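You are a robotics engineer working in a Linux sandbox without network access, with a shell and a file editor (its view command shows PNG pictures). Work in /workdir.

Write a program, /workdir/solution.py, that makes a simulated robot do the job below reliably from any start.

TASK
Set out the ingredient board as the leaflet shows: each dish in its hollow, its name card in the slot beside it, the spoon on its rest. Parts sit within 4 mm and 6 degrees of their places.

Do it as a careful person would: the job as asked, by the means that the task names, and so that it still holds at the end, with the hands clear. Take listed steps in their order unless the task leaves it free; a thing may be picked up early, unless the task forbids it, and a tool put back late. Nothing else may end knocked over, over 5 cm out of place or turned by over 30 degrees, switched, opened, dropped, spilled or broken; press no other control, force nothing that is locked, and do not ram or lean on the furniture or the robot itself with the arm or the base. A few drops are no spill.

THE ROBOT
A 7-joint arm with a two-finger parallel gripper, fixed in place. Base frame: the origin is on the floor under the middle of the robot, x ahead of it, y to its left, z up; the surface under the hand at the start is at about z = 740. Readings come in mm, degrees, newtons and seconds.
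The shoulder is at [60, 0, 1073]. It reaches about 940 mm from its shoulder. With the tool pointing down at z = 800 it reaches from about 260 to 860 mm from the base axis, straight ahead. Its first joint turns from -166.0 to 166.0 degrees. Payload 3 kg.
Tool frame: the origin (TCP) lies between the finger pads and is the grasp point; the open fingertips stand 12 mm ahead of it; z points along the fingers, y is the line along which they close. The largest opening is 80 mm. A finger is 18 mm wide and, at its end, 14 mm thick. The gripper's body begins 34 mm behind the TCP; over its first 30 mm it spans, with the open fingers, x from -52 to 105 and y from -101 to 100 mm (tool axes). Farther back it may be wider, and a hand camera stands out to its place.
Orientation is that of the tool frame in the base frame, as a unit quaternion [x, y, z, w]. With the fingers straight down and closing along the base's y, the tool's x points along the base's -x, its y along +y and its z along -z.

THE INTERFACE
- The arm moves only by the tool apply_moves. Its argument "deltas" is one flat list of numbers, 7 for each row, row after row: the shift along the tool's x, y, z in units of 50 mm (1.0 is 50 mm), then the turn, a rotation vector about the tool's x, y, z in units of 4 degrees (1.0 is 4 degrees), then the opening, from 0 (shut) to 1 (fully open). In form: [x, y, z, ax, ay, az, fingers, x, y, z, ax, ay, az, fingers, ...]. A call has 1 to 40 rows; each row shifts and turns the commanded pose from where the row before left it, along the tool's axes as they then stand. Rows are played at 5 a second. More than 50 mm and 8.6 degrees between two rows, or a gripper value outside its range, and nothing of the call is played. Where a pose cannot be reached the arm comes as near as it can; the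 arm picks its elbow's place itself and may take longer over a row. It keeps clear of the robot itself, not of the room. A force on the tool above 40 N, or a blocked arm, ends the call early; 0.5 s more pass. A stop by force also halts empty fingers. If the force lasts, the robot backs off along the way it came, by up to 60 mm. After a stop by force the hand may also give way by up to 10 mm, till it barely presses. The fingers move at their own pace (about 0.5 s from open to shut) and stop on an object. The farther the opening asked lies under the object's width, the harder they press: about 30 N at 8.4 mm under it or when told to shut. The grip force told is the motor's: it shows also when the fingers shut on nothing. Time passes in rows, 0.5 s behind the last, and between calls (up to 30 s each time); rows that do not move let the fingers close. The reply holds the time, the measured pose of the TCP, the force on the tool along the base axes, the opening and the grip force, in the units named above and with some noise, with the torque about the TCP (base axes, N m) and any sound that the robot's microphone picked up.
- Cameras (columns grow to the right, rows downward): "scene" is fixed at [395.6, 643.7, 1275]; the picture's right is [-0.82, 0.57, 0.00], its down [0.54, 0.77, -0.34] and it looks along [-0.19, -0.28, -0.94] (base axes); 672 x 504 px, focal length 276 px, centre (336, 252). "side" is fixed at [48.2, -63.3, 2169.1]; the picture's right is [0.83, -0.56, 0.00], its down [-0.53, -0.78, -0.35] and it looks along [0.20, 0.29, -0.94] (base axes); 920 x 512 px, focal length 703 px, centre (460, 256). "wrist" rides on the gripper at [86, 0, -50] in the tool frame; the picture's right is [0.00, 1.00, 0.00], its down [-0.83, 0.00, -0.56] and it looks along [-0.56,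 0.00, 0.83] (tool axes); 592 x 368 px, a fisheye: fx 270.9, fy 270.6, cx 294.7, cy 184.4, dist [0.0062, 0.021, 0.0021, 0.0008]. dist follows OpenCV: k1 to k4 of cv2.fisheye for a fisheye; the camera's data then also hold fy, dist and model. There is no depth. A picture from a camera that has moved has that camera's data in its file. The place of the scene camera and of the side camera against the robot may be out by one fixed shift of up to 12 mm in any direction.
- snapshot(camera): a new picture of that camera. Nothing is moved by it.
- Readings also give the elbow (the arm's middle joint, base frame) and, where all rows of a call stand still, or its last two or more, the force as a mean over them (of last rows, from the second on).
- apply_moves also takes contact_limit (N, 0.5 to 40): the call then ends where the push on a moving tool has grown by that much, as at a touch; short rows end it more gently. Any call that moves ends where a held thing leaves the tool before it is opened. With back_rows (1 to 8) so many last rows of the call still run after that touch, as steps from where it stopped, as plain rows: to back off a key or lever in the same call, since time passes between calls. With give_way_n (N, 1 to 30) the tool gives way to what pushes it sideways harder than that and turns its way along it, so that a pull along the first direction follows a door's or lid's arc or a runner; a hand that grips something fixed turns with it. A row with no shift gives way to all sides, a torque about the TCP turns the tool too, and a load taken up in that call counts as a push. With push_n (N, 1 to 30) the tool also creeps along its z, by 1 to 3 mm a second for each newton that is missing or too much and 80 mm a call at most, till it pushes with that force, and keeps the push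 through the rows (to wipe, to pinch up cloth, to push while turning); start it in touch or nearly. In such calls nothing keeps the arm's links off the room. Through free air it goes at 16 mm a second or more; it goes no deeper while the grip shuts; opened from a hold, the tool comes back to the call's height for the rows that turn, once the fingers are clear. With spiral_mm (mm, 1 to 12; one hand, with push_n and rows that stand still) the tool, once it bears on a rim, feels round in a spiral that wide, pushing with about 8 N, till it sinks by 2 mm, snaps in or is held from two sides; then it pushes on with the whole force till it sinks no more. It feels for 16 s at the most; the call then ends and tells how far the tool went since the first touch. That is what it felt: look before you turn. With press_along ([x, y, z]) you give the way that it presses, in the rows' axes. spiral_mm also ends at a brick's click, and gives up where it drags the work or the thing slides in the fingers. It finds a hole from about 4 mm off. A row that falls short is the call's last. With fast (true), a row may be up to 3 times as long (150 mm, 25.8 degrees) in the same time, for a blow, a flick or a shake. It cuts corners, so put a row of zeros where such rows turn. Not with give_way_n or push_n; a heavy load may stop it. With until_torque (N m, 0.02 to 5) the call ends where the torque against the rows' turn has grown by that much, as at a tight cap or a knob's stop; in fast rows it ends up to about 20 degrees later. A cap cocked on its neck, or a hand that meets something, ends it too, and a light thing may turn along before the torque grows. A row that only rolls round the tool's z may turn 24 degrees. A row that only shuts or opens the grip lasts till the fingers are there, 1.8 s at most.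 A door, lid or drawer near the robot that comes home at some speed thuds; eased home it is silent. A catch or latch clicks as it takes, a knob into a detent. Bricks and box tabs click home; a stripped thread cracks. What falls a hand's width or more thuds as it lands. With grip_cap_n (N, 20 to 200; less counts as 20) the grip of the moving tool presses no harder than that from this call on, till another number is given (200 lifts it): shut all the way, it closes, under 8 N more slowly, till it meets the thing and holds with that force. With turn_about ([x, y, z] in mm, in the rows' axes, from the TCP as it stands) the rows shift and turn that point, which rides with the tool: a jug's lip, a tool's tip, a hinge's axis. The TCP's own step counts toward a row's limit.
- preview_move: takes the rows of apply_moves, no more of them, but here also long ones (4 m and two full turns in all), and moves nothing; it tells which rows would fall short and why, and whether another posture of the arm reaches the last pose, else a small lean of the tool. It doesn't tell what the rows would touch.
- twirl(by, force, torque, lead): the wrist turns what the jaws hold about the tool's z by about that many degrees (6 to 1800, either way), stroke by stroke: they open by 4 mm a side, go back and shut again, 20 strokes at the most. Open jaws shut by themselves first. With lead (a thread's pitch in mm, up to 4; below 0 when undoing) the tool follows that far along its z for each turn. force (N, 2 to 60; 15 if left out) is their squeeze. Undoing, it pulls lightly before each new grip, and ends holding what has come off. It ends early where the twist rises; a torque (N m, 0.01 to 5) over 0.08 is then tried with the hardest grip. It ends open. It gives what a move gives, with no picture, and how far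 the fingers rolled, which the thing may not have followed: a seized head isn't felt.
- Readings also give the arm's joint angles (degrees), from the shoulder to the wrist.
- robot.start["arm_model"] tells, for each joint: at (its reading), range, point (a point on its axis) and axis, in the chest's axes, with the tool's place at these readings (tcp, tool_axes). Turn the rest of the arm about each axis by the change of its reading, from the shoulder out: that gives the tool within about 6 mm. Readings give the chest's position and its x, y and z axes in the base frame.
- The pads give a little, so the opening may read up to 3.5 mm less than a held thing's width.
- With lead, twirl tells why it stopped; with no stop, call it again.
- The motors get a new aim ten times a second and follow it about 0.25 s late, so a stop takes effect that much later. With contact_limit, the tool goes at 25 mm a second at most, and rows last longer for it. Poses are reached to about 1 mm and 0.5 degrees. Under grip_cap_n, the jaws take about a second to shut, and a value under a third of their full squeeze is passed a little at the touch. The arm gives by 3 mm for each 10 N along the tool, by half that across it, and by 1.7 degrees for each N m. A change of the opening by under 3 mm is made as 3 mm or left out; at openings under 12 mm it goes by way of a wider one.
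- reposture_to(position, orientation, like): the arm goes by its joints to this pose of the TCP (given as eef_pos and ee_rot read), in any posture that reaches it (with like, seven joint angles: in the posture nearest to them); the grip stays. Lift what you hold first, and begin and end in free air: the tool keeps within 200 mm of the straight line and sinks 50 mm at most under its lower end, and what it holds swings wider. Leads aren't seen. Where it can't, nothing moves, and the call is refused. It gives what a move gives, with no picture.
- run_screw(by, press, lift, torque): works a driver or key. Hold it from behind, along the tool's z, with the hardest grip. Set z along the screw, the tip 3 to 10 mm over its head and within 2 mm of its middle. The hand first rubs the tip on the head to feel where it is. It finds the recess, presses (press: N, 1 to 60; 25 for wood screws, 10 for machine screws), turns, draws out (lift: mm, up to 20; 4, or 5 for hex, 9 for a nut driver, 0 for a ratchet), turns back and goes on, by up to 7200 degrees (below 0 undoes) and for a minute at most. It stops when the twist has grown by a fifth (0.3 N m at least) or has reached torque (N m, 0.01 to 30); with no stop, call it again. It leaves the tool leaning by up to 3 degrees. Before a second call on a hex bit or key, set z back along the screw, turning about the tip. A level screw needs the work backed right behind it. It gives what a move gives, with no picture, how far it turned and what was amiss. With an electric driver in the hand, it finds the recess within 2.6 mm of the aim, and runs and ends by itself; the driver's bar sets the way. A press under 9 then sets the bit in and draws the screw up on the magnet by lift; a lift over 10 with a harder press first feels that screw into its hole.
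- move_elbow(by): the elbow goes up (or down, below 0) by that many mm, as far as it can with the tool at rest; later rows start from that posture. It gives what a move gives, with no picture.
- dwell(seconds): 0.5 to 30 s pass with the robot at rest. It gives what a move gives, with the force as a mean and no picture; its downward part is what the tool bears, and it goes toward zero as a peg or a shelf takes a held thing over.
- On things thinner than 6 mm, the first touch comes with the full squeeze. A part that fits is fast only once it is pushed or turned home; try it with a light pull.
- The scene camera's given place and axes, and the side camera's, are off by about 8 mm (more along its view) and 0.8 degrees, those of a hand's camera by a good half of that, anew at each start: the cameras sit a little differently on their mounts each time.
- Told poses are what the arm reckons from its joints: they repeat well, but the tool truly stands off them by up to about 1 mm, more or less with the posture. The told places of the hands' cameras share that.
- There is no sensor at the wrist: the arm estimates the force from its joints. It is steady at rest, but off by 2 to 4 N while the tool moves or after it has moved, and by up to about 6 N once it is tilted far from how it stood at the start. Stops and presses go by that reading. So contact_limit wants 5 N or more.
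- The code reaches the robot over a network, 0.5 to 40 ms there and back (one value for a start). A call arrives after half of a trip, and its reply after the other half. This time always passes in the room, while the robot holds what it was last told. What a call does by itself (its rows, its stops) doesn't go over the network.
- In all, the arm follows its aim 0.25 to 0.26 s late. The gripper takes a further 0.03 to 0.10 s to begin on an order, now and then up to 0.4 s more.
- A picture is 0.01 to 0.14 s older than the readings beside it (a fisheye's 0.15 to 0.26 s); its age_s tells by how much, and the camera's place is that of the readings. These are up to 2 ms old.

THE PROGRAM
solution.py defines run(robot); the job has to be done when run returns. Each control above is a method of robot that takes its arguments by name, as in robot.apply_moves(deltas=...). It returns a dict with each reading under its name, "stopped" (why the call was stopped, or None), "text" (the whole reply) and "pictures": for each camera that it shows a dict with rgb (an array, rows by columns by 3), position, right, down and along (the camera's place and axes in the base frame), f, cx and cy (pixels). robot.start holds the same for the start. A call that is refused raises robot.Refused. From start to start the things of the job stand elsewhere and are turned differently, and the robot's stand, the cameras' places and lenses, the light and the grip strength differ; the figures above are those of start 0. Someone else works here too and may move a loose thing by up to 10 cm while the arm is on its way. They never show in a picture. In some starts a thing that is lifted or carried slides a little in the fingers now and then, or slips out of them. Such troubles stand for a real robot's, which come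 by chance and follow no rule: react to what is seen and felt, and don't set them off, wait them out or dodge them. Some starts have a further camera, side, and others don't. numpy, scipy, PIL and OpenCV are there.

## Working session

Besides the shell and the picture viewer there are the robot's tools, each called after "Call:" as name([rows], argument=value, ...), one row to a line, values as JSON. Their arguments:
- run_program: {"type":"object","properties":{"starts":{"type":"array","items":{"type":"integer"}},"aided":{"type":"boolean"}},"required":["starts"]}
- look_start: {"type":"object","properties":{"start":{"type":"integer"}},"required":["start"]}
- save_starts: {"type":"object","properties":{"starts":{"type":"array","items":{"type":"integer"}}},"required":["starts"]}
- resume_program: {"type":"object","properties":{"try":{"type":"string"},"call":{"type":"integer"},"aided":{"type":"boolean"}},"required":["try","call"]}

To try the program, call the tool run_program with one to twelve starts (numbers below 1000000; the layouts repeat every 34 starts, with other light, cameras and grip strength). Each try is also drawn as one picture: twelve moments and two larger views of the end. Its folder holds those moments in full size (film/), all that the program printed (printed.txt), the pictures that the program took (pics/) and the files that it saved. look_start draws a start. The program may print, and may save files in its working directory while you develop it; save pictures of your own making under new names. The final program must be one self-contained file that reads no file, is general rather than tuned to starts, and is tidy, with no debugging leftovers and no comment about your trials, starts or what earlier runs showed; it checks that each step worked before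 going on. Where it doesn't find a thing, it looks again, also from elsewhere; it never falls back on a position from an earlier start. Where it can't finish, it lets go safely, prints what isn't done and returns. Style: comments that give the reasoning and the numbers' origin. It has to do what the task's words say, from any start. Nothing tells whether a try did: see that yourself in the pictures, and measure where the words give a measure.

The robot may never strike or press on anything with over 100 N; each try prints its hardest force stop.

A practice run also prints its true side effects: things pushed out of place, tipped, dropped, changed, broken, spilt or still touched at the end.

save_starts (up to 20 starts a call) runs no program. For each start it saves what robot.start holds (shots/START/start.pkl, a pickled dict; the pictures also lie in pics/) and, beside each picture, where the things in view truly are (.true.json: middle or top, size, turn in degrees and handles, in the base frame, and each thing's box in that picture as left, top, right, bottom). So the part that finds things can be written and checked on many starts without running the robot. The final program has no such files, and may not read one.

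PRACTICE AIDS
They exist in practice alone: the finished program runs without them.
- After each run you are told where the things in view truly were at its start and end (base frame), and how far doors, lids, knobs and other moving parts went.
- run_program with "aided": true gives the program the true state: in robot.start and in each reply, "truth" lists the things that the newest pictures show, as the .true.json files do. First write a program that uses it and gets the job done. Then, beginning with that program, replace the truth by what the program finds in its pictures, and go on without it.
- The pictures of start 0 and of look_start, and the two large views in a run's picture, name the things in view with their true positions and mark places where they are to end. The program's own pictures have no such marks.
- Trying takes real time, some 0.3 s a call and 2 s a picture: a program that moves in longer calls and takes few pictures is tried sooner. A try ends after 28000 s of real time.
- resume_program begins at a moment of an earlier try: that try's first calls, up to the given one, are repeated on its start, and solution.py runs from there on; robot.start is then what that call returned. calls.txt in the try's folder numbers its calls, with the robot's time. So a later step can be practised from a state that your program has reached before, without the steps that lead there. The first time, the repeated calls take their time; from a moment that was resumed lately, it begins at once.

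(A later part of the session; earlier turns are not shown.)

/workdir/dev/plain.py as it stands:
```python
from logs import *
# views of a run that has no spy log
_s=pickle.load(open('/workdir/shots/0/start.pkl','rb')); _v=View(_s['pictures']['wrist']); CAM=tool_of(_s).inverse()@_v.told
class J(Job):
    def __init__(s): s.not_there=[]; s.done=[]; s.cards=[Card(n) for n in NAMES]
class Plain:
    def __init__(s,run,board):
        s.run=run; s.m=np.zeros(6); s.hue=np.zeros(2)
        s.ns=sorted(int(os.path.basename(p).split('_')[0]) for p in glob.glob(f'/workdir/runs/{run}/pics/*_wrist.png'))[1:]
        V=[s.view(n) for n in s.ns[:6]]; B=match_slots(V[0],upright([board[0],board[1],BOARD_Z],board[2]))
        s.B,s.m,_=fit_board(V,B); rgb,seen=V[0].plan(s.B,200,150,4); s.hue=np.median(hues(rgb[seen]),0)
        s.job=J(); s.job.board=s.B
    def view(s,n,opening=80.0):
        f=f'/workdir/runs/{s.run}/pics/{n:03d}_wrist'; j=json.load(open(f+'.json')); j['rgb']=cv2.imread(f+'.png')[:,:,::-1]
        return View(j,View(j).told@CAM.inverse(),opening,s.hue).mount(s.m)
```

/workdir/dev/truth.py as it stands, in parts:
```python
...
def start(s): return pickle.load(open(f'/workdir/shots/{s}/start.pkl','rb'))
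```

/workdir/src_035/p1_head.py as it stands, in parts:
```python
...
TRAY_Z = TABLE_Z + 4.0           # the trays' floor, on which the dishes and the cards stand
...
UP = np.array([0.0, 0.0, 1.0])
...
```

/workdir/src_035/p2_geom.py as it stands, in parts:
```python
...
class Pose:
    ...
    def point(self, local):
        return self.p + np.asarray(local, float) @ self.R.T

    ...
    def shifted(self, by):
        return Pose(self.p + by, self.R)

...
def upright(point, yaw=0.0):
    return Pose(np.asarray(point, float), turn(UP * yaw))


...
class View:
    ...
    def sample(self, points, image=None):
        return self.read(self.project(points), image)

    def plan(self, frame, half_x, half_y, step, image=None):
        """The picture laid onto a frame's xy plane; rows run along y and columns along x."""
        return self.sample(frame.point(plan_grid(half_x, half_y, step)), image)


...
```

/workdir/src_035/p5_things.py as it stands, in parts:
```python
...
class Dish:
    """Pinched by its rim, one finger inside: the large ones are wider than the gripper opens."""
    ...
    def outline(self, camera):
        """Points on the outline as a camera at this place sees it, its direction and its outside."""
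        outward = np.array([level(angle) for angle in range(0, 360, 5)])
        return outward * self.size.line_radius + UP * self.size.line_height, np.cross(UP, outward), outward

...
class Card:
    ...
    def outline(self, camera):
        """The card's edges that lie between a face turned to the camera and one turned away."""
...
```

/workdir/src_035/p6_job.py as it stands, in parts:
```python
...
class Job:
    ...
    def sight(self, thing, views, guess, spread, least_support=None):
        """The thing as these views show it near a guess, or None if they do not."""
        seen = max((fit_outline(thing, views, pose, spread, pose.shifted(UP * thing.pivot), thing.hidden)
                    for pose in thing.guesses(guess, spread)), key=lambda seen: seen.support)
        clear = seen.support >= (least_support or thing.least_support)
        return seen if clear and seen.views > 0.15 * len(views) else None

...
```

View /workdir/runs/035_start1048/film.png

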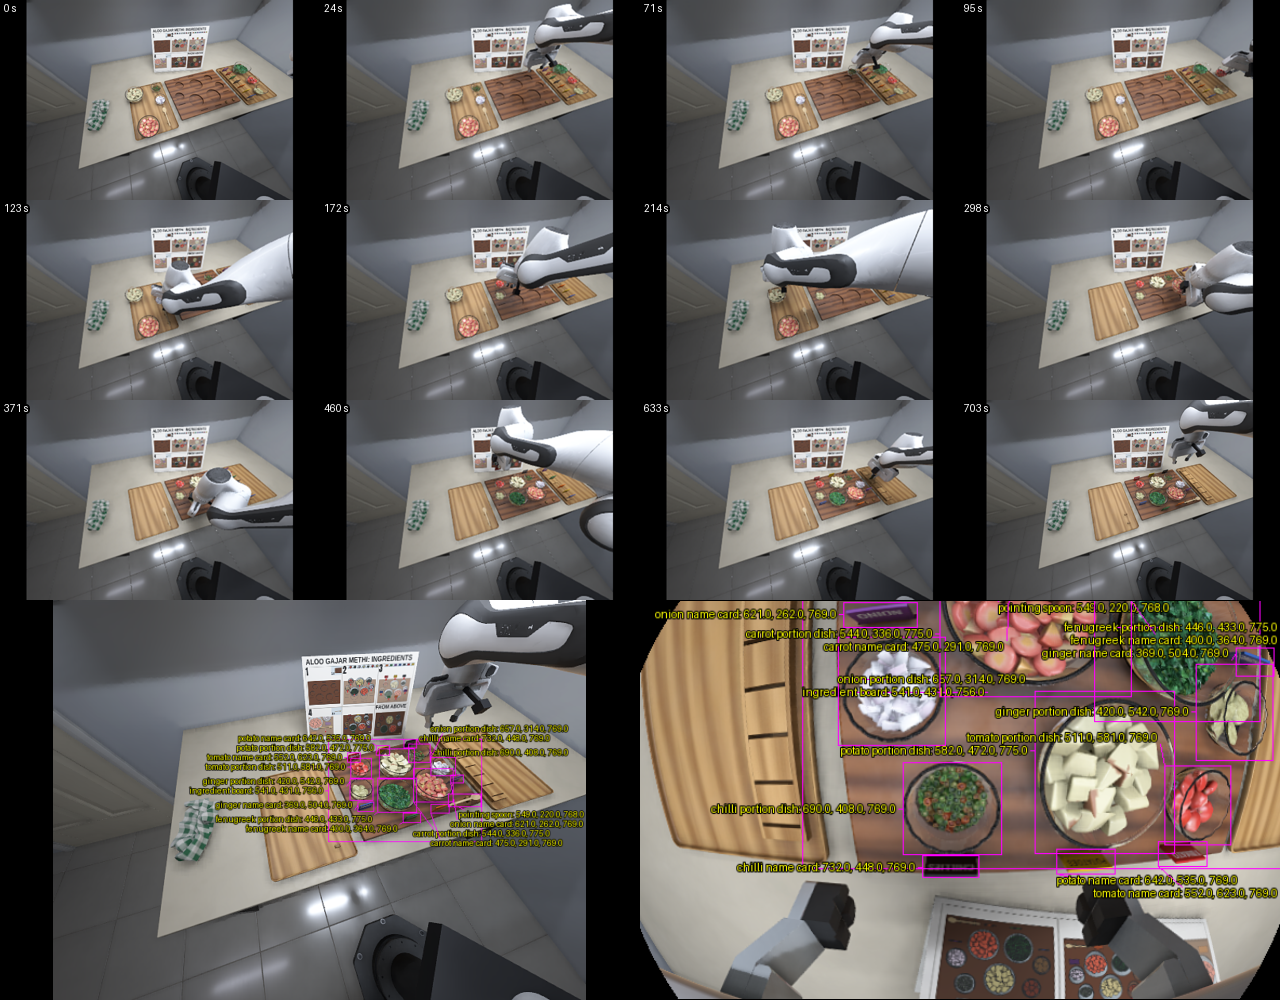

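```bash
cd /workdir; for d in runs/035_*; do echo $d $(tail -1 $d/calls.txt | cut -c1-80); done; cat > solution.py <<'E'
def run(robot):
    T = {t['name']: t for t in robot.start.get('truth', [])}
    for c in ('scene', 'wrist', 'side'):
        try:
            T.update({t['name']: t for t in robot.snapshot(camera=c).get('truth', [])})
        except robot.Refused:
            pass
    P = {k: t.get('tilt') for k, t in T.items() if any(w in k for w in ('dish', 'card', 'spoon'))}
    print('TILTS of', len(P), 'parts; not 0:', {k: v for k, v in P.items() if v})
E
```

```text
runs/035_start1043 479 694.0 s snapshot
runs/035_start1044 444 641.5 s snapshot
runs/035_start1045 439 626.7 s snapshot
runs/035_start1046 448 636.9 s snapshot
runs/035_start1047 435 628.9 s snapshot
runs/035_start1048 488 702.8 s snapshot
runs/035_start1049 414 598.7 s snapshot
runs/035_start1050 407 587.2 s snapshot
runs/035_start1051 418 600.9 s snapshot
runs/035_start1052 448 670.8 s snapshot
runs/035_start1053 442 644.5 s snapshot
runs/035_start1054 466 679.9 s snapshot
```

Call:
resume_program(try="035_start1048", call=488, aided=true)

```text
start 1048: the program ran to its end; ended at 703 s after 3 calls; force stops 0; side effects: none; picture: runs/036_start1048/film.png
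truly, at the start (base frame, mm): ingredient board middle [541.0, 431.0, 756.0], turned -44.0 degrees; pointing spoon middle [246.0, 560.0, 754.0], turned 45.0 degrees; potato portion dish middle [273.0, 815.0, 771.0], turned 124.0 degrees; potato name card middle [675.0, 142.0, 765.0], turned -45.0 degrees; tomato portion dish middle [817.0, 103.0, 765.0], turned -45.0 degrees; tomato name card middle [805.0, 272.0, 765.0], turned -45.0 degrees; chilli portion dish middle [403.0, 721.0, 765.0], turned -45.0 degrees; chilli name card middle [740.0, 207.0, 765.0], turned -45.0 degrees; ginger portion dish middle [733.0, 54.0, 765.0], turned -128.0 degrees; ginger name card middle [643.0, 110.0, 765.0], turned -45.0 degrees; onion portion dish middle [326.0, 647.0, 765.0], turned -45.0 degrees; onion name card middle [838.0, 305.0, 765.0], turned -45.0 degrees; fenugreek portion dish middle [907.0, 193.0, 771.0], turned -45.0 degrees; fenugreek name card middle [773.0, 240.0, 765.0], turned -45.0 degrees; carrot portion dish middle [135.0, 618.0, 771.0], turned -107.0 degrees; carrot name card middle [708.0, 175.0, 765.0], turned -45.0 degrees
truly, at the end (base frame, mm): ingredient board middle [541.0, 431.0, 756.0], turned -44.0 degrees; pointing spoon middle [549.0, 220.0, 768.0], turned -44.0 degrees; potato portion dish middle [582.0, 472.0, 775.0], turned 123.0 degrees; potato name card middle [642.0, 535.0, 769.0], turned -44.0 degrees; tomato portion dish middle [511.0, 581.0, 769.0], turned -47.0 degrees; tomato name card middle [552.0, 623.0, 769.0], turned -44.0 degrees; chilli portion dish middle [690.0, 408.0, 769.0], turned -47.0 degrees; chilli name card middle [732.0, 448.0, 769.0], turned -44.0 degrees; ginger portion dish middle [420.0, 542.0,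 769.0], turned -130.0 degrees; ginger name card middle [369.0, 504.0, 769.0], turned -44.0 degrees; onion portion dish middle [657.0, 314.0, 769.0], turned -41.0 degrees; onion name card middle [621.0, 262.0, 769.0], turned -44.0 degrees; fenugreek portion dish middle [446.0, 433.0, 775.0], turned -42.0 degrees; fenugreek name card middle [400.0, 364.0, 769.0], turned -44.0 degrees; carrot portion dish middle [544.0, 336.0, 775.0], turned -107.0 degrees; carrot name card middle [475.0, 291.0, 769.0], turned -44.0 degrees
TILTS of 15 parts; not 0: {'tomato name card': 4}
```

Call:
resume_program(try="035_start1043", call=479, aided=true)

```text
start 1043: the program ran to its end; ended at 694 s after 3 calls; force stops 0; side effects: none; picture: runs/037_start1043/film.png
truly, at the start (base frame, mm): ingredient board middle [364.0, 389.0, 756.0], turned -44.0 degrees; pointing spoon middle [101.0, 566.0, 754.0], turned 41.0 degrees; potato portion dish middle [154.0, 785.0, 771.0], turned -49.0 degrees; potato name card middle [534.0, 142.0, 765.0], turned -45.0 degrees; tomato portion dish middle [675.0, 103.0, 765.0], turned -45.0 degrees; tomato name card middle [664.0, 272.0, 765.0], turned -45.0 degrees; chilli portion dish middle [289.0, 733.0, 765.0], turned 135.0 degrees; chilli name card middle [599.0, 207.0, 765.0], turned -45.0 degrees; ginger portion dish middle [583.0, 38.0, 765.0], turned 97.0 degrees; ginger name card middle [501.0, 110.0, 765.0], turned -45.0 degrees; onion portion dish middle [186.0, 647.0, 765.0], turned -49.0 degrees; onion name card middle [697.0, 305.0, 765.0], turned -45.0 degrees; fenugreek portion dish middle [766.0, 193.0, 771.0], turned -45.0 degrees; fenugreek name card middle [631.0, 240.0, 765.0], turned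 -45.0 degrees; carrot portion dish middle [-2.0, 683.0, 771.0], turned -50.0 degrees; carrot name card middle [566.0, 175.0, 765.0], turned -45.0 degrees
truly, at the end (base frame, mm): ingredient board middle [364.0, 389.0, 756.0], turned -44.0 degrees; pointing spoon middle [372.0, 179.0, 768.0], turned -44.0 degrees; potato portion dish middle [406.0, 433.0, 775.0], turned -49.0 degrees; potato name card middle [465.0, 493.0, 769.0], turned -44.0 degrees; tomato portion dish middle [334.0, 539.0, 769.0], turned -45.0 degrees; tomato name card middle [375.0, 580.0, 769.0], turned -44.0 degrees; chilli portion dish middle [516.0, 364.0, 769.0], turned 135.0 degrees; chilli name card middle [556.0, 407.0, 769.0], turned -44.0 degrees; ginger portion dish middle [245.0, 501.0, 769.0], turned 96.0 degrees; ginger name card middle [192.0, 464.0, 769.0], turned -44.0 degrees; onion portion dish middle [482.0, 273.0, 769.0], turned -48.0 degrees; onion name card middle [446.0, 220.0, 769.0], turned -44.0 degrees; fenugreek portion dish middle [270.0, 390.0, 775.0], turned -45.0 degrees; fenugreek name card middle [224.0, 322.0, 769.0], turned -44.0 degrees; carrot portion dish middle [369.0, 294.0, 775.0], turned -71.0 degrees; carrot name card middle [299.0, 250.0, 769.0], turned -44.0 degrees
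TILTS of 15 parts; not 0: {}
```

Call:
resume_program(try="035_start1044", call=444, aided=true)

```text
start 1044: the program ran to its end; ended at 642 s after 3 calls; force stops 0; side effects: none; picture: runs/038_start1044/film.png
truly, at the start (base frame, mm): ingredient board middle [480.0, 357.0, 756.0], turned -45.0 degrees; pointing spoon middle [216.0, 544.0, 754.0], turned 41.0 degrees; potato portion dish middle [240.0, 774.0, 771.0], turned 30.0 degrees; potato name card middle [640.0, 107.0, 765.0], turned -45.0 degrees; tomato portion dish middle [770.0, 87.0, 765.0], turned -124.0 degrees; tomato name card middle [770.0, 237.0, 765.0], turned -45.0 degrees; chilli portion dish middle [383.0, 695.0, 765.0], turned -49.0 degrees; chilli name card middle [705.0, 172.0, 765.0], turned -45.0 degrees; ginger portion dish middle [718.0, -33.0, 765.0], turned -137.0 degrees; ginger name card middle [607.0, 74.0, 765.0], turned -45.0 degrees; onion portion dish middle [301.0, 626.0, 765.0], turned -49.0 degrees; onion name card middle [803.0, 269.0, 765.0], turned -45.0 degrees; fenugreek portion dish middle [872.0, 158.0, 771.0], turned -45.0 degrees; fenugreek name card middle [738.0, 204.0, 765.0], turned -45.0 degrees; carrot portion dish middle [91.0, 641.0, 771.0], turned -130.0 degrees; carrot name card middle [672.0, 139.0, 765.0], turned -45.0 degrees
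truly, at the end (base frame, mm): ingredient board middle [480.0, 357.0, 756.0], turned -45.0 degrees; pointing spoon middle [483.0, 147.0, 768.0], turned -45.0 degrees; potato portion dish middle [521.0, 398.0, 775.0], turned 33.0 degrees; potato name card middle [583.0, 459.0, 769.0], turned -45.0 degrees; tomato portion dish middle [452.0, 507.0, 769.0], turned -124.0 degrees; tomato name card middle [494.0, 547.0, 769.0], turned -45.0 degrees; chilli portion dish middle [631.0, 329.0, 769.0], turned -19.0 degrees; chilli name card middle [672.0, 370.0, 769.0], turned -45.0 degrees; ginger portion dish middle [361.0, 470.0, 769.0], turned -137.0 degrees; ginger name card middle [310.0, 433.0, 769.0], turned -45.0 degrees; onion portion dish middle [595.0, 237.0, 769.0], turned -49.0 degrees; onion name card middle [557.0, 186.0, 769.0], turned -45.0 degrees; fenugreek portion dish middle [384.0, 359.0, 775.0], turned -42.0 degrees; fenugreek name card middle [339.0, 291.0, 769.0], turned -45.0 degrees; carrot portion dish middle [482.0, 260.0, 775.0], turned -128.0 degrees; carrot name card middle [412.0, 218.0, 769.0], turned -45.0 degrees
TILTS of 15 parts; not 0: {}
```

Call:
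resume_program(try="035_start1045", call=439, aided=true)

```text
start 1045: the program ran to its end; ended at 627 s after 3 calls; force stops 0; side effects: none; picture: runs/039_start1045/film.png
truly, at the start (base frame, mm): ingredient board middle [657.0, 25.0, 756.0], turned -92.0 degrees; pointing spoon middle [563.0, 328.0, 754.0], turned 1.0 degrees; potato portion dish middle [746.0, 461.0, 771.0], turned -89.0 degrees; potato name card middle [578.0, -277.0, 765.0], turned -90.0 degrees; tomato portion dish middle [651.0, -370.0, 765.0], turned -131.0 degrees; tomato name card middle [762.0, -277.0, 765.0], turned -90.0 degrees; chilli portion dish middle [788.0, 334.0, 765.0], turned -89.0 degrees; chilli name card middle [670.0, -277.0, 765.0], turned -90.0 degrees; ginger portion dish middle [519.0, -389.0, 765.0], turned -36.0 degrees; ginger name card middle [532.0, -277.0, 765.0], turned -90.0 degrees; onion portion dish middle [681.0, 335.0, 765.0], turned -89.0 degrees; onion name card middle [808.0, -277.0, 765.0], turned -90.0 degrees; fenugreek portion dish middle [778.0, -405.0, 771.0], turned -90.0 degrees; fenugreek name card middle [716.0, -277.0, 765.0], turned -90.0 degrees; carrot portion dish middle [540.0, 487.0, 771.0], turned -66.0 degrees; carrot name card middle [624.0, -277.0, 765.0], turned -90.0 degrees
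truly, at the end (base frame, mm): ingredient board middle [657.0, 25.0, 756.0], turned -92.0 degrees; pointing spoon middle [505.0, -123.0, 768.0], turned -92.0 degrees; potato portion dish middle [715.0, 23.0, 775.0], turned -87.0 degrees; potato name card middle [802.0, 20.0, 769.0], turned -92.0 degrees; tomato portion dish middle [748.0, 147.0, 769.0], turned -130.0 degrees; tomato name card middle [806.0, 144.0, 769.0], turned -92.0 degrees; chilli portion dish middle [739.0, -105.0, 769.0], turned -76.0 degrees; chilli name card middle [796.0, -106.0, 769.0], turned -92.0 degrees; ginger portion dish middle [660.0, 188.0, 769.0], turned -35.0 degrees; ginger name card middle [597.0, 201.0, 769.0], turned -92.0 degrees; onion portion dish middle [647.0, -140.0, 769.0], turned -89.0 degrees; onion name card middle [584.0, -148.0, 769.0], turned -92.0 degrees; fenugreek portion dish middle [592.0, 96.0, 775.0], turned -93.0 degrees; fenugreek name card middle [512.0, 84.0, 769.0], turned -92.0 degrees; carrot portion dish middle [589.0, -41.0, 775.0], turned -77.0 degrees; carrot name card middle [509.0, -20.0, 769.0], turned -92.0 degrees
TILTS of 15 parts; not 0: {}
```

Call:
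resume_program(try="035_start1046", call=448, aided=true)

```text
start 1046: the program ran to its end; ended at 637 s after 3 calls; force stops 0; side effects: none; picture: runs/040_start1046/film.png
truly, at the start (base frame, mm): ingredient board middle [626.0, -122.0, 756.0], turned -89.0 degrees; pointing spoon middle [517.0, 186.0, 754.0], turned 0.0 degrees; potato portion dish middle [702.0, 316.0, 771.0], turned -90.0 degrees; potato name card middle [528.0, -427.0, 765.0], turned -90.0 degrees; tomato portion dish middle [590.0, -547.0, 765.0], turned 54.0 degrees; tomato name card middle [712.0, -427.0, 765.0], turned -90.0 degrees; chilli portion dish middle [742.0, 189.0, 765.0], turned -90.0 degrees; chilli name card middle [620.0, -427.0, 765.0], turned -90.0 degrees; ginger portion dish middle [469.0, -529.0, 765.0], turned 145.0 degrees; ginger name card middle [482.0, -427.0, 765.0], turned -90.0 degrees; onion portion dish middle [635.0, 191.0, 765.0], turned -90.0 degrees; onion name card middle [758.0, -427.0, 765.0], turned -90.0 degrees; fenugreek portion dish middle [728.0, -555.0, 771.0], turned -90.0 degrees; fenugreek name card middle [666.0, -427.0, 765.0], turned -90.0 degrees; carrot portion dish middle [503.0, 333.0, 771.0], turned -153.0 degrees; carrot name card middle [574.0, -427.0, 765.0], turned -90.0 degrees
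truly, at the end (base frame, mm): ingredient board middle [626.0, -122.0, 756.0], turned -89.0 degrees; pointing spoon middle [483.0, -277.0, 768.0], turned -89.0 degrees; potato portion dish middle [685.0, -119.0, 775.0], turned -87.0 degrees; potato name card middle [771.0, -119.0, 769.0], turned -89.0 degrees; tomato portion dish middle [710.0, 6.0, 769.0], turned 56.0 degrees; tomato name card middle [768.0, 5.0, 769.0], turned -89.0 degrees; chilli portion dish middle [716.0, -245.0, 769.0], turned -90.0 degrees; chilli name card middle [774.0, -245.0, 769.0], turned -89.0 degrees; ginger portion dish middle [619.0, 43.0, 769.0], turned 146.0 degrees; ginger name card middle [557.0, 52.0, 769.0], turned -89.0 degrees; onion portion dish middle [625.0, -286.0, 769.0], turned -91.0 degrees; onion name card middle [564.0, -297.0, 769.0], turned -89.0 degrees; fenugreek portion dish middle [560.0, -53.0, 775.0], turned -94.0 degrees; fenugreek name card middle [479.0, -70.0, 769.0], turned -89.0 degrees; carrot portion dish middle [563.0, -192.0, 775.0], turned -152.0 degrees; carrot name card middle [481.0, -175.0, 769.0], turned -89.0 degrees
TILTS of 15 parts; not 0: {}
```

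Call:
resume_program(try="035_start1047", call=435, aided=true)

```text
start 1047: the program ran to its end; ended at 629 s after 3 calls; force stops 0; side effects: none; picture: runs/041_start1047/film.png
truly, at the start (base frame, mm): ingredient board middle [440.0, 328.0, 756.0], turned -49.0 degrees; pointing spoon middle [169.0, 497.0, 754.0], turned 46.0 degrees; potato portion dish middle [166.0, 707.0, 771.0], turned -43.0 degrees; potato name card middle [605.0, 71.0, 765.0], turned -45.0 degrees; tomato portion dish middle [729.0, 50.0, 765.0], turned -47.0 degrees; tomato name card middle [735.0, 202.0, 765.0], turned -45.0 degrees; chilli portion dish middle [324.0, 661.0, 765.0], turned -44.0 degrees; chilli name card middle [670.0, 136.0, 765.0], turned -45.0 degrees; ginger portion dish middle [681.0, -66.0, 765.0], turned -136.0 degrees; ginger name card middle [572.0, 39.0, 765.0], turned -45.0 degrees; onion portion dish middle [248.0, 585.0, 765.0], turned -44.0 degrees; onion name card middle [767.0, 234.0, 765.0], turned -45.0 degrees; fenugreek portion dish middle [837.0, 122.0, 771.0], turned -45.0 degrees; fenugreek name card middle [702.0, 169.0, 765.0], turned -45.0 degrees; carrot portion dish middle [43.0, 578.0, 771.0], turned -96.0 degrees; carrot name card middle [637.0, 104.0, 765.0], turned -45.0 degrees
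truly, at the end (base frame, mm): ingredient board middle [440.0, 328.0, 756.0], turned -49.0 degrees; pointing spoon middle [430.0, 118.0, 768.0], turned -49.0 degrees; potato portion dish middle [484.0, 366.0, 775.0], turned -45.0 degrees; potato name card middle [551.0, 423.0, 769.0], turned -49.0 degrees; tomato portion dish middle [424.0, 479.0, 769.0], turned -46.0 degrees; tomato name card middle [468.0, 518.0, 769.0], turned -49.0 degrees; chilli portion dish middle [588.0, 290.0, 769.0], turned -5.0 degrees; chilli name card middle [632.0, 328.0, 769.0], turned -49.0 degrees; ginger portion dish middle [330.0, 450.0, 769.0], turned -136.0 degrees; ginger name card middle [277.0, 417.0, 769.0], turned -49.0 degrees; onion portion dish middle [545.0, 200.0, 769.0], turned -43.0 degrees; onion name card middle [504.0, 153.0, 769.0], turned -49.0 degrees; fenugreek portion dish middle [344.0, 336.0, 775.0], turned -47.0 degrees; fenugreek name card middle [295.0, 273.0, 769.0], turned -49.0 degrees; carrot portion dish middle [435.0, 234.0, 775.0], turned -95.0 degrees; carrot name card middle [364.0, 195.0, 769.0], turned -49.0 degrees
TILTS of 15 parts; not 0: {'carrot name card': 3}
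```

Call:
resume_program(try="035_start1049", call=414, aided=true)

```text
start 1049: the program ran to its end; ended at 599 s after 3 calls; force stops 0; side effects: none; picture: runs/042_start1049/film.png
truly, at the start (base frame, mm): ingredient board middle [447.0, 275.0, 756.0], turned -45.0 degrees; pointing spoon middle [177.0, 447.0, 754.0], turned 41.0 degrees; potato portion dish middle [197.0, 676.0, 771.0], turned -8.0 degrees; potato name card middle [605.0, 1.0, 765.0], turned -45.0 degrees; tomato portion dish middle [766.0, -76.0, 765.0], turned 130.0 degrees; tomato name card middle [735.0, 131.0, 765.0], turned -45.0 degrees; chilli portion dish middle [344.0, 598.0, 765.0], turned -49.0 degrees; chilli name card middle [670.0, 66.0, 765.0], turned -45.0 degrees; ginger portion dish middle [635.0, -117.0, 765.0], turned 103.0 degrees; ginger name card middle [572.0, -32.0, 765.0], turned -45.0 degrees; onion portion dish middle [262.0, 528.0, 765.0], turned -49.0 degrees; onion name card middle [767.0, 163.0, 765.0], turned -45.0 degrees; fenugreek portion dish middle [836.0, 52.0, 771.0], turned -45.0 degrees; fenugreek name card middle [702.0, 98.0, 765.0], turned -45.0 degrees; carrot portion dish middle [76.0, 518.0, 771.0], turned 0.0 degrees; carrot name card middle [637.0, 33.0, 765.0], turned -45.0 degrees
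truly, at the end (base frame, mm): ingredient board middle [447.0, 275.0, 756.0], turned -45.0 degrees; pointing spoon middle [450.0, 64.0, 768.0], turned -45.0 degrees; potato portion dish middle [490.0, 317.0, 775.0], turned -9.0 degrees; potato name card middle [549.0, 377.0, 769.0], turned -45.0 degrees; tomato portion dish middle [420.0, 425.0, 769.0], turned 129.0 degrees; tomato name card middle [461.0, 467.0, 769.0], turned -45.0 degrees; chilli portion dish middle [598.0, 247.0, 769.0], turned -51.0 degrees; chilli name card middle [638.0, 288.0, 769.0], turned -45.0 degrees; ginger portion dish middle [329.0, 388.0, 769.0], turned 102.0 degrees; ginger name card middle [276.0, 353.0, 769.0], turned -45.0 degrees; onion portion dish middle [560.0, 156.0, 769.0], turned -49.0 degrees; onion name card middle [523.0, 104.0, 769.0], turned -45.0 degrees; fenugreek portion dish middle [352.0, 277.0, 775.0], turned -26.0 degrees; fenugreek name card middle [304.0, 211.0, 769.0], turned -45.0 degrees; carrot portion dish middle [448.0, 179.0, 775.0], turned -1.0 degrees; carrot name card middle [378.0, 137.0, 769.0], turned -45.0 degrees
TILTS of 15 parts; not 0: {}
```

Call:
resume_program(try="035_start1050", call=407, aided=true)

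```text
start 1050: the program ran to its end; ended at 587 s after 3 calls; force stops 0; side effects: none; picture: runs/043_start1050/film.png
truly, at the start (base frame, mm): ingredient board middle [474.0, 361.0, 756.0], turned -43.0 degrees; pointing spoon middle [153.0, 495.0, 754.0], turned 41.0 degrees; potato portion dish middle [182.0, 724.0, 771.0], turned -49.0 degrees; potato name card middle [606.0, 86.0, 765.0], turned -45.0 degrees; tomato portion dish middle [747.0, 46.0, 765.0], turned -45.0 degrees; tomato name card middle [736.0, 216.0, 765.0], turned -45.0 degrees; chilli portion dish middle [319.0, 646.0, 765.0], turned -49.0 degrees; chilli name card middle [671.0, 151.0, 765.0], turned -45.0 degrees; ginger portion dish middle [654.0, -14.0, 765.0], turned 17.0 degrees; ginger name card middle [573.0, 54.0, 765.0], turned -45.0 degrees; onion portion dish middle [238.0, 577.0, 765.0], turned -49.0 degrees; onion name card middle [769.0, 249.0, 765.0], turned -45.0 degrees; fenugreek portion dish middle [838.0, 137.0, 771.0], turned -45.0 degrees; fenugreek name card middle [704.0, 184.0, 765.0], turned -45.0 degrees; carrot portion dish middle [70.0, 570.0, 771.0], turned 135.0 degrees; carrot name card middle [638.0, 119.0, 765.0], turned -45.0 degrees
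truly, at the end (base frame, mm): ingredient board middle [474.0, 361.0, 756.0], turned -43.0 degrees; pointing spoon middle [484.0, 150.0, 768.0], turned -43.0 degrees; potato portion dish middle [514.0, 404.0, 775.0], turned -51.0 degrees; potato name card middle [573.0, 466.0, 769.0], turned -44.0 degrees; tomato portion dish middle [443.0, 509.0, 769.0], turned -46.0 degrees; tomato name card middle [483.0, 552.0, 769.0], turned -44.0 degrees; chilli portion dish middle [625.0, 338.0, 769.0], turned -18.0 degrees; chilli name card middle [664.0, 380.0, 769.0], turned -44.0 degrees; ginger portion dish middle [353.0, 472.0, 769.0], turned 19.0 degrees; ginger name card middle [302.0, 432.0, 769.0], turned -44.0 degrees; onion portion dish middle [590.0, 245.0, 769.0], turned -48.0 degrees; onion name card middle [555.0, 193.0, 769.0], turned -43.0 degrees; fenugreek portion dish middle [379.0, 361.0, 775.0], turned -45.0 degrees; fenugreek name card middle [333.0, 292.0, 769.0], turned -43.0 degrees; carrot portion dish middle [478.0, 266.0, 775.0], turned 134.0 degrees; carrot name card middle [410.0, 220.0, 769.0], turned -44.0 degrees
TILTS of 15 parts; not 0: {}
```

Call:
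resume_program(try="035_start1051", call=418, aided=true)

```text
start 1051: the program ran to its end; ended at 601 s after 3 calls; force stops 0; side effects: none; picture: runs/044_start1051/film.png
truly, at the start (base frame, mm): ingredient board middle [466.0, 436.0, 756.0], turned -47.0 degrees; pointing spoon middle [170.0, 578.0, 754.0], turned 44.0 degrees; potato portion dish middle [214.0, 800.0, 771.0], turned -46.0 degrees; potato name card middle [615.0, 165.0, 765.0], turned -44.0 degrees; tomato portion dish middle [757.0, 128.0, 765.0], turned -44.0 degrees; tomato name card middle [743.0, 298.0, 765.0], turned -44.0 degrees; chilli portion dish middle [330.0, 736.0, 765.0], turned -46.0 degrees; chilli name card middle [679.0, 232.0, 765.0], turned -44.0 degrees; ginger portion dish middle [654.0, 59.0, 765.0], turned 13.0 degrees; ginger name card middle [583.0, 132.0, 765.0], turned -44.0 degrees; onion portion dish middle [252.0, 663.0, 765.0], turned -46.0 degrees; onion name card middle [775.0, 331.0, 765.0], turned -44.0 degrees; fenugreek portion dish middle [846.0, 220.0, 771.0], turned -44.0 degrees; fenugreek name card middle [711.0, 265.0, 765.0], turned -44.0 degrees; carrot portion dish middle [50.0, 652.0, 771.0], turned -50.0 degrees; carrot name card middle [647.0, 198.0, 765.0], turned -44.0 degrees
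truly, at the end (base frame, mm): ingredient board middle [466.0, 436.0, 756.0], turned -47.0 degrees; pointing spoon middle [463.0, 226.0, 768.0], turned -47.0 degrees; potato portion dish middle [509.0, 479.0, 775.0], turned -44.0 degrees; potato name card middle [572.0, 535.0, 769.0], turned -47.0 degrees; tomato portion dish middle [444.0, 588.0, 769.0], turned -45.0 degrees; tomato name card middle [487.0, 626.0, 769.0], turned -47.0 degrees; chilli portion dish middle [615.0, 404.0, 769.0], turned -36.0 degrees; chilli name card middle [657.0, 442.0, 769.0], turned -47.0 degrees; ginger portion dish middle [353.0, 555.0, 769.0], turned 13.0 degrees; ginger name card middle [298.0, 520.0, 769.0], turned -47.0 degrees; onion portion dish middle [576.0, 315.0, 769.0], turned -48.0 degrees; onion name card middle [538.0, 264.0, 769.0], turned -47.0 degrees; fenugreek portion dish middle [370.0, 442.0, 775.0], turned -43.0 degrees; fenugreek name card middle [323.0, 377.0, 769.0], turned -47.0 degrees; carrot portion dish middle [465.0, 342.0, 775.0], turned -46.0 degrees; carrot name card middle [393.0, 301.0, 769.0], turned -47.0 degrees
TILTS of 15 parts; not 0: {'chilli name card': 3}
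```

Call:
resume_program(try="035_start1052", call=448, aided=true)

```text
start 1052: the program ran to its end; ended at 671 s after 3 calls; force stops 0; side effects: none; picture: runs/045_start1052/film.png
truly, at the start (base frame, mm): ingredient board middle [440.0, 338.0, 756.0], turned 133.0 degrees; pointing spoon middle [175.0, 489.0, 754.0], turned 45.0 degrees; potato portion dish middle [214.0, 712.0, 771.0], turned -45.0 degrees; potato name card middle [605.0, 71.0, 765.0], turned -45.0 degrees; tomato portion dish middle [746.0, 32.0, 765.0], turned -45.0 degrees; tomato name card middle [735.0, 202.0, 765.0], turned -45.0 degrees; chilli portion dish middle [332.0, 651.0, 765.0], turned -45.0 degrees; chilli name card middle [670.0, 136.0, 765.0], turned -45.0 degrees; ginger portion dish middle [708.0, -62.0, 765.0], turned -39.0 degrees; ginger name card middle [572.0, 39.0, 765.0], turned -45.0 degrees; onion portion dish middle [255.0, 576.0, 765.0], turned -45.0 degrees; onion name card middle [767.0, 234.0, 765.0], turned -45.0 degrees; fenugreek portion dish middle [837.0, 122.0, 771.0], turned -45.0 degrees; fenugreek name card middle [702.0, 169.0, 765.0], turned -45.0 degrees; carrot portion dish middle [59.0, 594.0, 771.0], turned 66.0 degrees; carrot name card middle [637.0, 104.0, 765.0], turned -45.0 degrees
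truly, at the end (base frame, mm): ingredient board middle [440.0, 338.0, 756.0], turned 133.0 degrees; pointing spoon middle [443.0, 549.0, 768.0], turned 133.0 degrees; potato portion dish middle [396.0, 297.0, 775.0], turned -34.0 degrees; potato name card middle [335.0, 238.0, 769.0], turned 133.0 degrees; tomato portion dish middle [463.0, 188.0, 769.0], turned -43.0 degrees; tomato name card middle [419.0, 148.0, 769.0], turned 133.0 degrees; chilli portion dish middle [292.0, 370.0, 769.0], turned -46.0 degrees; chilli name card middle [249.0, 329.0, 769.0], turned 133.0 degrees; ginger portion dish middle [555.0, 220.0, 769.0], turned -39.0 degrees; ginger name card middle [608.0, 255.0, 769.0], turned 133.0 degrees; onion portion dish middle [331.0, 461.0, 769.0], turned -46.0 degrees; onion name card middle [370.0, 510.0, 769.0], turned 133.0 degrees; fenugreek portion dish middle [536.0, 334.0, 775.0], turned -45.0 degrees; fenugreek name card middle [585.0, 397.0, 769.0], turned 133.0 degrees; carrot portion dish middle [443.0, 434.0, 775.0], turned 69.0 degrees; carrot name card middle [513.0, 474.0, 769.0], turned 133.0 degrees
TILTS of 15 parts; not 0: {}
```

Call:
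resume_program(try="035_start1053", call=442, aided=true)

```text
start 1053: the program ran to its end; ended at 645 s after 3 calls; force stops 0; side effects: none; picture: runs/046_start1053/film.png
truly, at the start (base frame, mm): ingredient board middle [443.0, 394.0, 756.0], turned -47.0 degrees; pointing spoon middle [174.0, 560.0, 754.0], turned 43.0 degrees; potato portion dish middle [221.0, 782.0, 771.0], turned -47.0 degrees; potato name card middle [605.0, 142.0, 765.0], turned -45.0 degrees; tomato portion dish middle [779.0, 74.0, 765.0], turned -153.0 degrees; tomato name card middle [735.0, 272.0, 765.0], turned -45.0 degrees; chilli portion dish middle [337.0, 716.0, 765.0], turned -47.0 degrees; chilli name card middle [670.0, 207.0, 765.0], turned -45.0 degrees; ginger portion dish middle [687.0, 5.0, 765.0], turned -133.0 degrees; ginger name card middle [572.0, 110.0, 765.0], turned -45.0 degrees; onion portion dish middle [257.0, 645.0, 765.0], turned -47.0 degrees; onion name card middle [767.0, 305.0, 765.0], turned -45.0 degrees; fenugreek portion dish middle [837.0, 193.0, 771.0], turned -45.0 degrees; fenugreek name card middle [702.0, 240.0, 765.0], turned -45.0 degrees; carrot portion dish middle [79.0, 607.0, 771.0], turned 138.0 degrees; carrot name card middle [637.0, 175.0, 765.0], turned -45.0 degrees
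truly, at the end (base frame, mm): ingredient board middle [443.0, 394.0, 756.0], turned -47.0 degrees; pointing spoon middle [439.0, 184.0, 768.0], turned -48.0 degrees; potato portion dish middle [486.0, 434.0, 775.0], turned -49.0 degrees; potato name card middle [551.0, 492.0, 769.0], turned -47.0 degrees; tomato portion dish middle [423.0, 545.0, 769.0], turned -155.0 degrees; tomato name card middle [466.0, 584.0, 769.0], turned -48.0 degrees; chilli portion dish middle [592.0, 360.0, 769.0], turned -18.0 degrees; chilli name card middle [635.0, 399.0, 769.0], turned -48.0 degrees; ginger portion dish middle [330.0, 514.0, 769.0], turned -132.0 degrees; ginger name card middle [277.0, 477.0, 769.0], turned -47.0 degrees; onion portion dish middle [553.0, 271.0, 769.0], turned -48.0 degrees; onion name card middle [513.0, 221.0, 769.0], turned -48.0 degrees; fenugreek portion dish middle [348.0, 399.0, 775.0], turned -47.0 degrees; fenugreek name card middle [298.0, 336.0, 769.0], turned -47.0 degrees; carrot portion dish middle [442.0, 300.0, 775.0], turned 137.0 degrees; carrot name card middle [370.0, 258.0, 769.0], turned -48.0 degrees
TILTS of 15 parts; not 0: {}
```

Call:
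resume_program(try="035_start1054", call=466, aided=true)

```text
start 1054: the program ran to its end; ended at 680 s after 3 calls; force stops 0; side effects: none; picture: runs/047_start1054/film.png
truly, at the start (base frame, mm): ingredient board middle [355.0, 391.0, 756.0], turned -48.0 degrees; pointing spoon middle [105.0, 560.0, 754.0], turned 45.0 degrees; potato portion dish middle [134.0, 805.0, 771.0], turned -134.0 degrees; potato name card middle [534.0, 142.0, 765.0], turned -45.0 degrees; tomato portion dish middle [646.0, 132.0, 765.0], turned -29.0 degrees; tomato name card middle [664.0, 272.0, 765.0], turned -45.0 degrees; chilli portion dish middle [274.0, 735.0, 765.0], turned -102.0 degrees; chilli name card middle [599.0, 207.0, 765.0], turned -45.0 degrees; ginger portion dish middle [602.0, -14.0, 765.0], turned -147.0 degrees; ginger name card middle [501.0, 110.0, 765.0], turned -45.0 degrees; onion portion dish middle [185.0, 647.0, 765.0], turned -45.0 degrees; onion name card middle [696.0, 305.0, 765.0], turned -45.0 degrees; fenugreek portion dish middle [766.0, 193.0, 771.0], turned -45.0 degrees; fenugreek name card middle [631.0, 240.0, 765.0], turned -45.0 degrees; carrot portion dish middle [23.0, 688.0, 771.0], turned -25.0 degrees; carrot name card middle [566.0, 175.0, 765.0], turned -45.0 degrees
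truly, at the end (base frame, mm): ingredient board middle [355.0, 391.0, 756.0], turned -48.0 degrees; pointing spoon middle [350.0, 180.0, 768.0], turned -48.0 degrees; potato portion dish middle [399.0, 430.0, 775.0], turned -122.0 degrees; potato name card middle [462.0, 490.0, 769.0], turned -48.0 degrees; tomato portion dish middle [335.0, 542.0, 769.0], turned -30.0 degrees; tomato name card middle [378.0, 581.0, 769.0], turned -48.0 degrees; chilli portion dish middle [505.0, 357.0, 769.0], turned -103.0 degrees; chilli name card middle [547.0, 395.0, 769.0], turned -48.0 degrees; ginger portion dish middle [242.0, 509.0, 769.0], turned -147.0 degrees; ginger name card middle [190.0, 476.0, 769.0], turned -48.0 degrees; onion portion dish middle [464.0, 268.0, 769.0], turned -48.0 degrees; onion name card middle [423.0, 218.0, 769.0], turned -48.0 degrees; fenugreek portion dish middle [261.0, 397.0, 775.0], turned -47.0 degrees; fenugreek name card middle [211.0, 333.0, 769.0], turned -48.0 degrees; carrot portion dish middle [352.0, 294.0, 775.0], turned -7.0 degrees; carrot name card middle [281.0, 255.0, 769.0], turned -48.0 degrees
TILTS of 15 parts; not 0: {}
```

```bash
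cd /workdir; cp solution_035.py solution.py; cmp solution.py runs/035_start1054/solution.py && echo restored
```

```text
restored
```

```bash
cd /workdir/dev; cat > e54.py <<'E'
from plain import *
rows=[]
for run,board,name,xy in (('035_start1045',(657,25,-92),'chilli',(788,334)),('035_start1046',(626,-122,-89),'fenugreek',(728,-555)),('035_start1054',(355,391,-48),'tomato',(646,132))):
    P=Plain(run,board); d=Dish(name); spot=upright([*xy,TRAY_Z],board[2]); rim=spot.shifted(UP*d.size.line_height)
    good=[]
    for n in P.ns[:70]:
        v=P.view(n); q=v.pose.p-rim.p
        if v.sample(rim.point(d.outline(q)[0]*[1,1,0]))[1].mean()>0.6 and np.hypot(*q[:2])<1.0*q[2]:
            s=P.job.sight(d,[v],spot,d.standing); good.append((n,v,s))
    print(run,[(n,s and round(s.support,2)) for n,v,s in good])
    ok=[g for g in good if g[2]]; after=[g for g in good if g[0]>ok[-1][0]]
    tiles=[]
    for n,v,s in [ok[0],ok[-1]]+after[:2]:
        im=np.ascontiguousarray(np.clip(v.plan(rim,150,150,1)[0],0,255).astype(np.uint8))
        cv2.circle(im,(150,150),int(d.size.radius),(0,255,255),1); cv2.putText(im,f'{run[9:]} {name} call {n}',(4,14),0,0.45,(255,255,0),1); tiles.append(im)
    tiles+=[tiles[0]*0]*(4-len(tiles)); rows.append(np.hstack(tiles))
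cv2.imwrite('/workdir/v/moved035.png',np.vstack(rows)[:,:,::-1])
E
python e54.py
```

```text
035_start1045 [(39, 0.53), (69, 0.66), (78, None), (82, None), (85, None), (89, None), (162, None)]
035_start1046 [(191, 0.6), (203, None), (207, None)]
035_start1054 [(29, 0.46), (33, None), (44, 0.59), (53, None), (57, None), (60, None), (65, None), (246, None), (274, None), (302, None), (357, None)]
```

View /workdir/v/moved035.png

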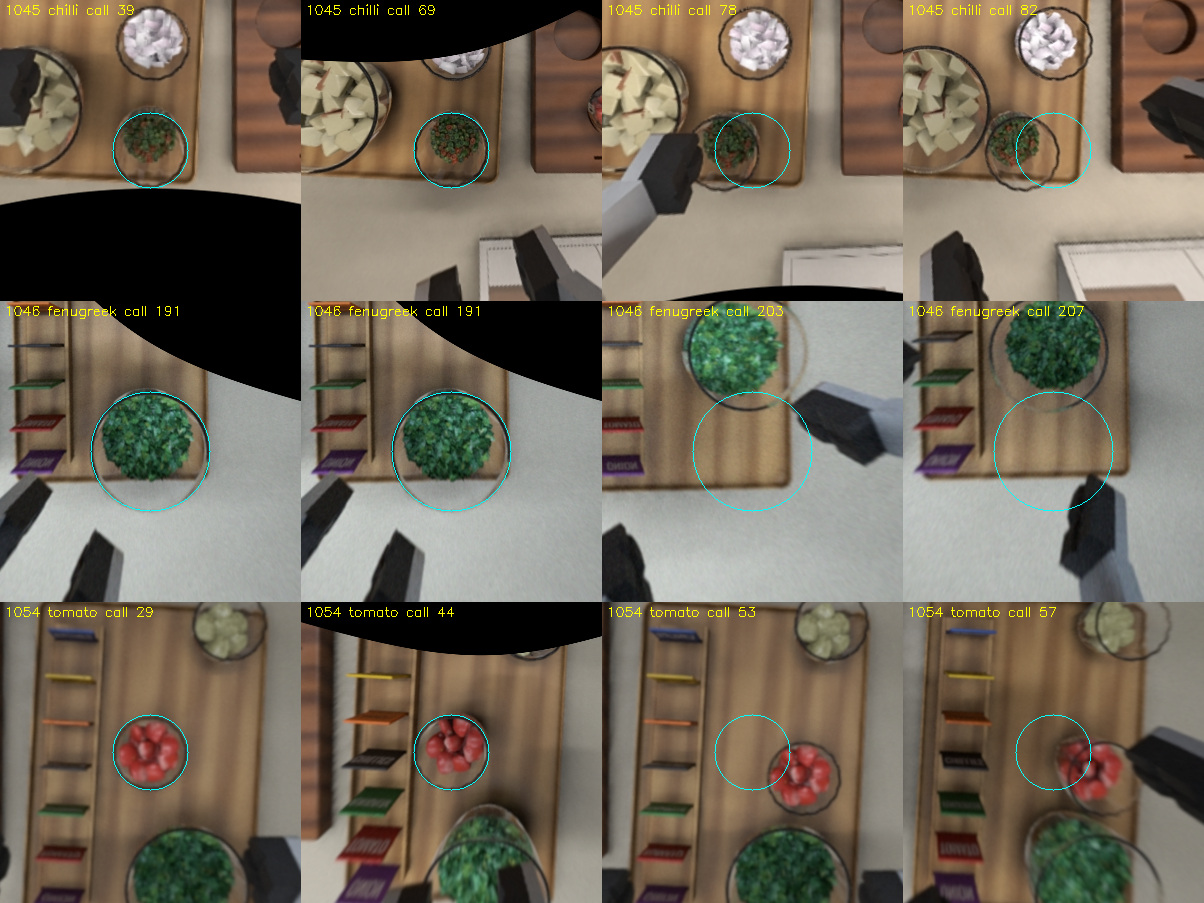

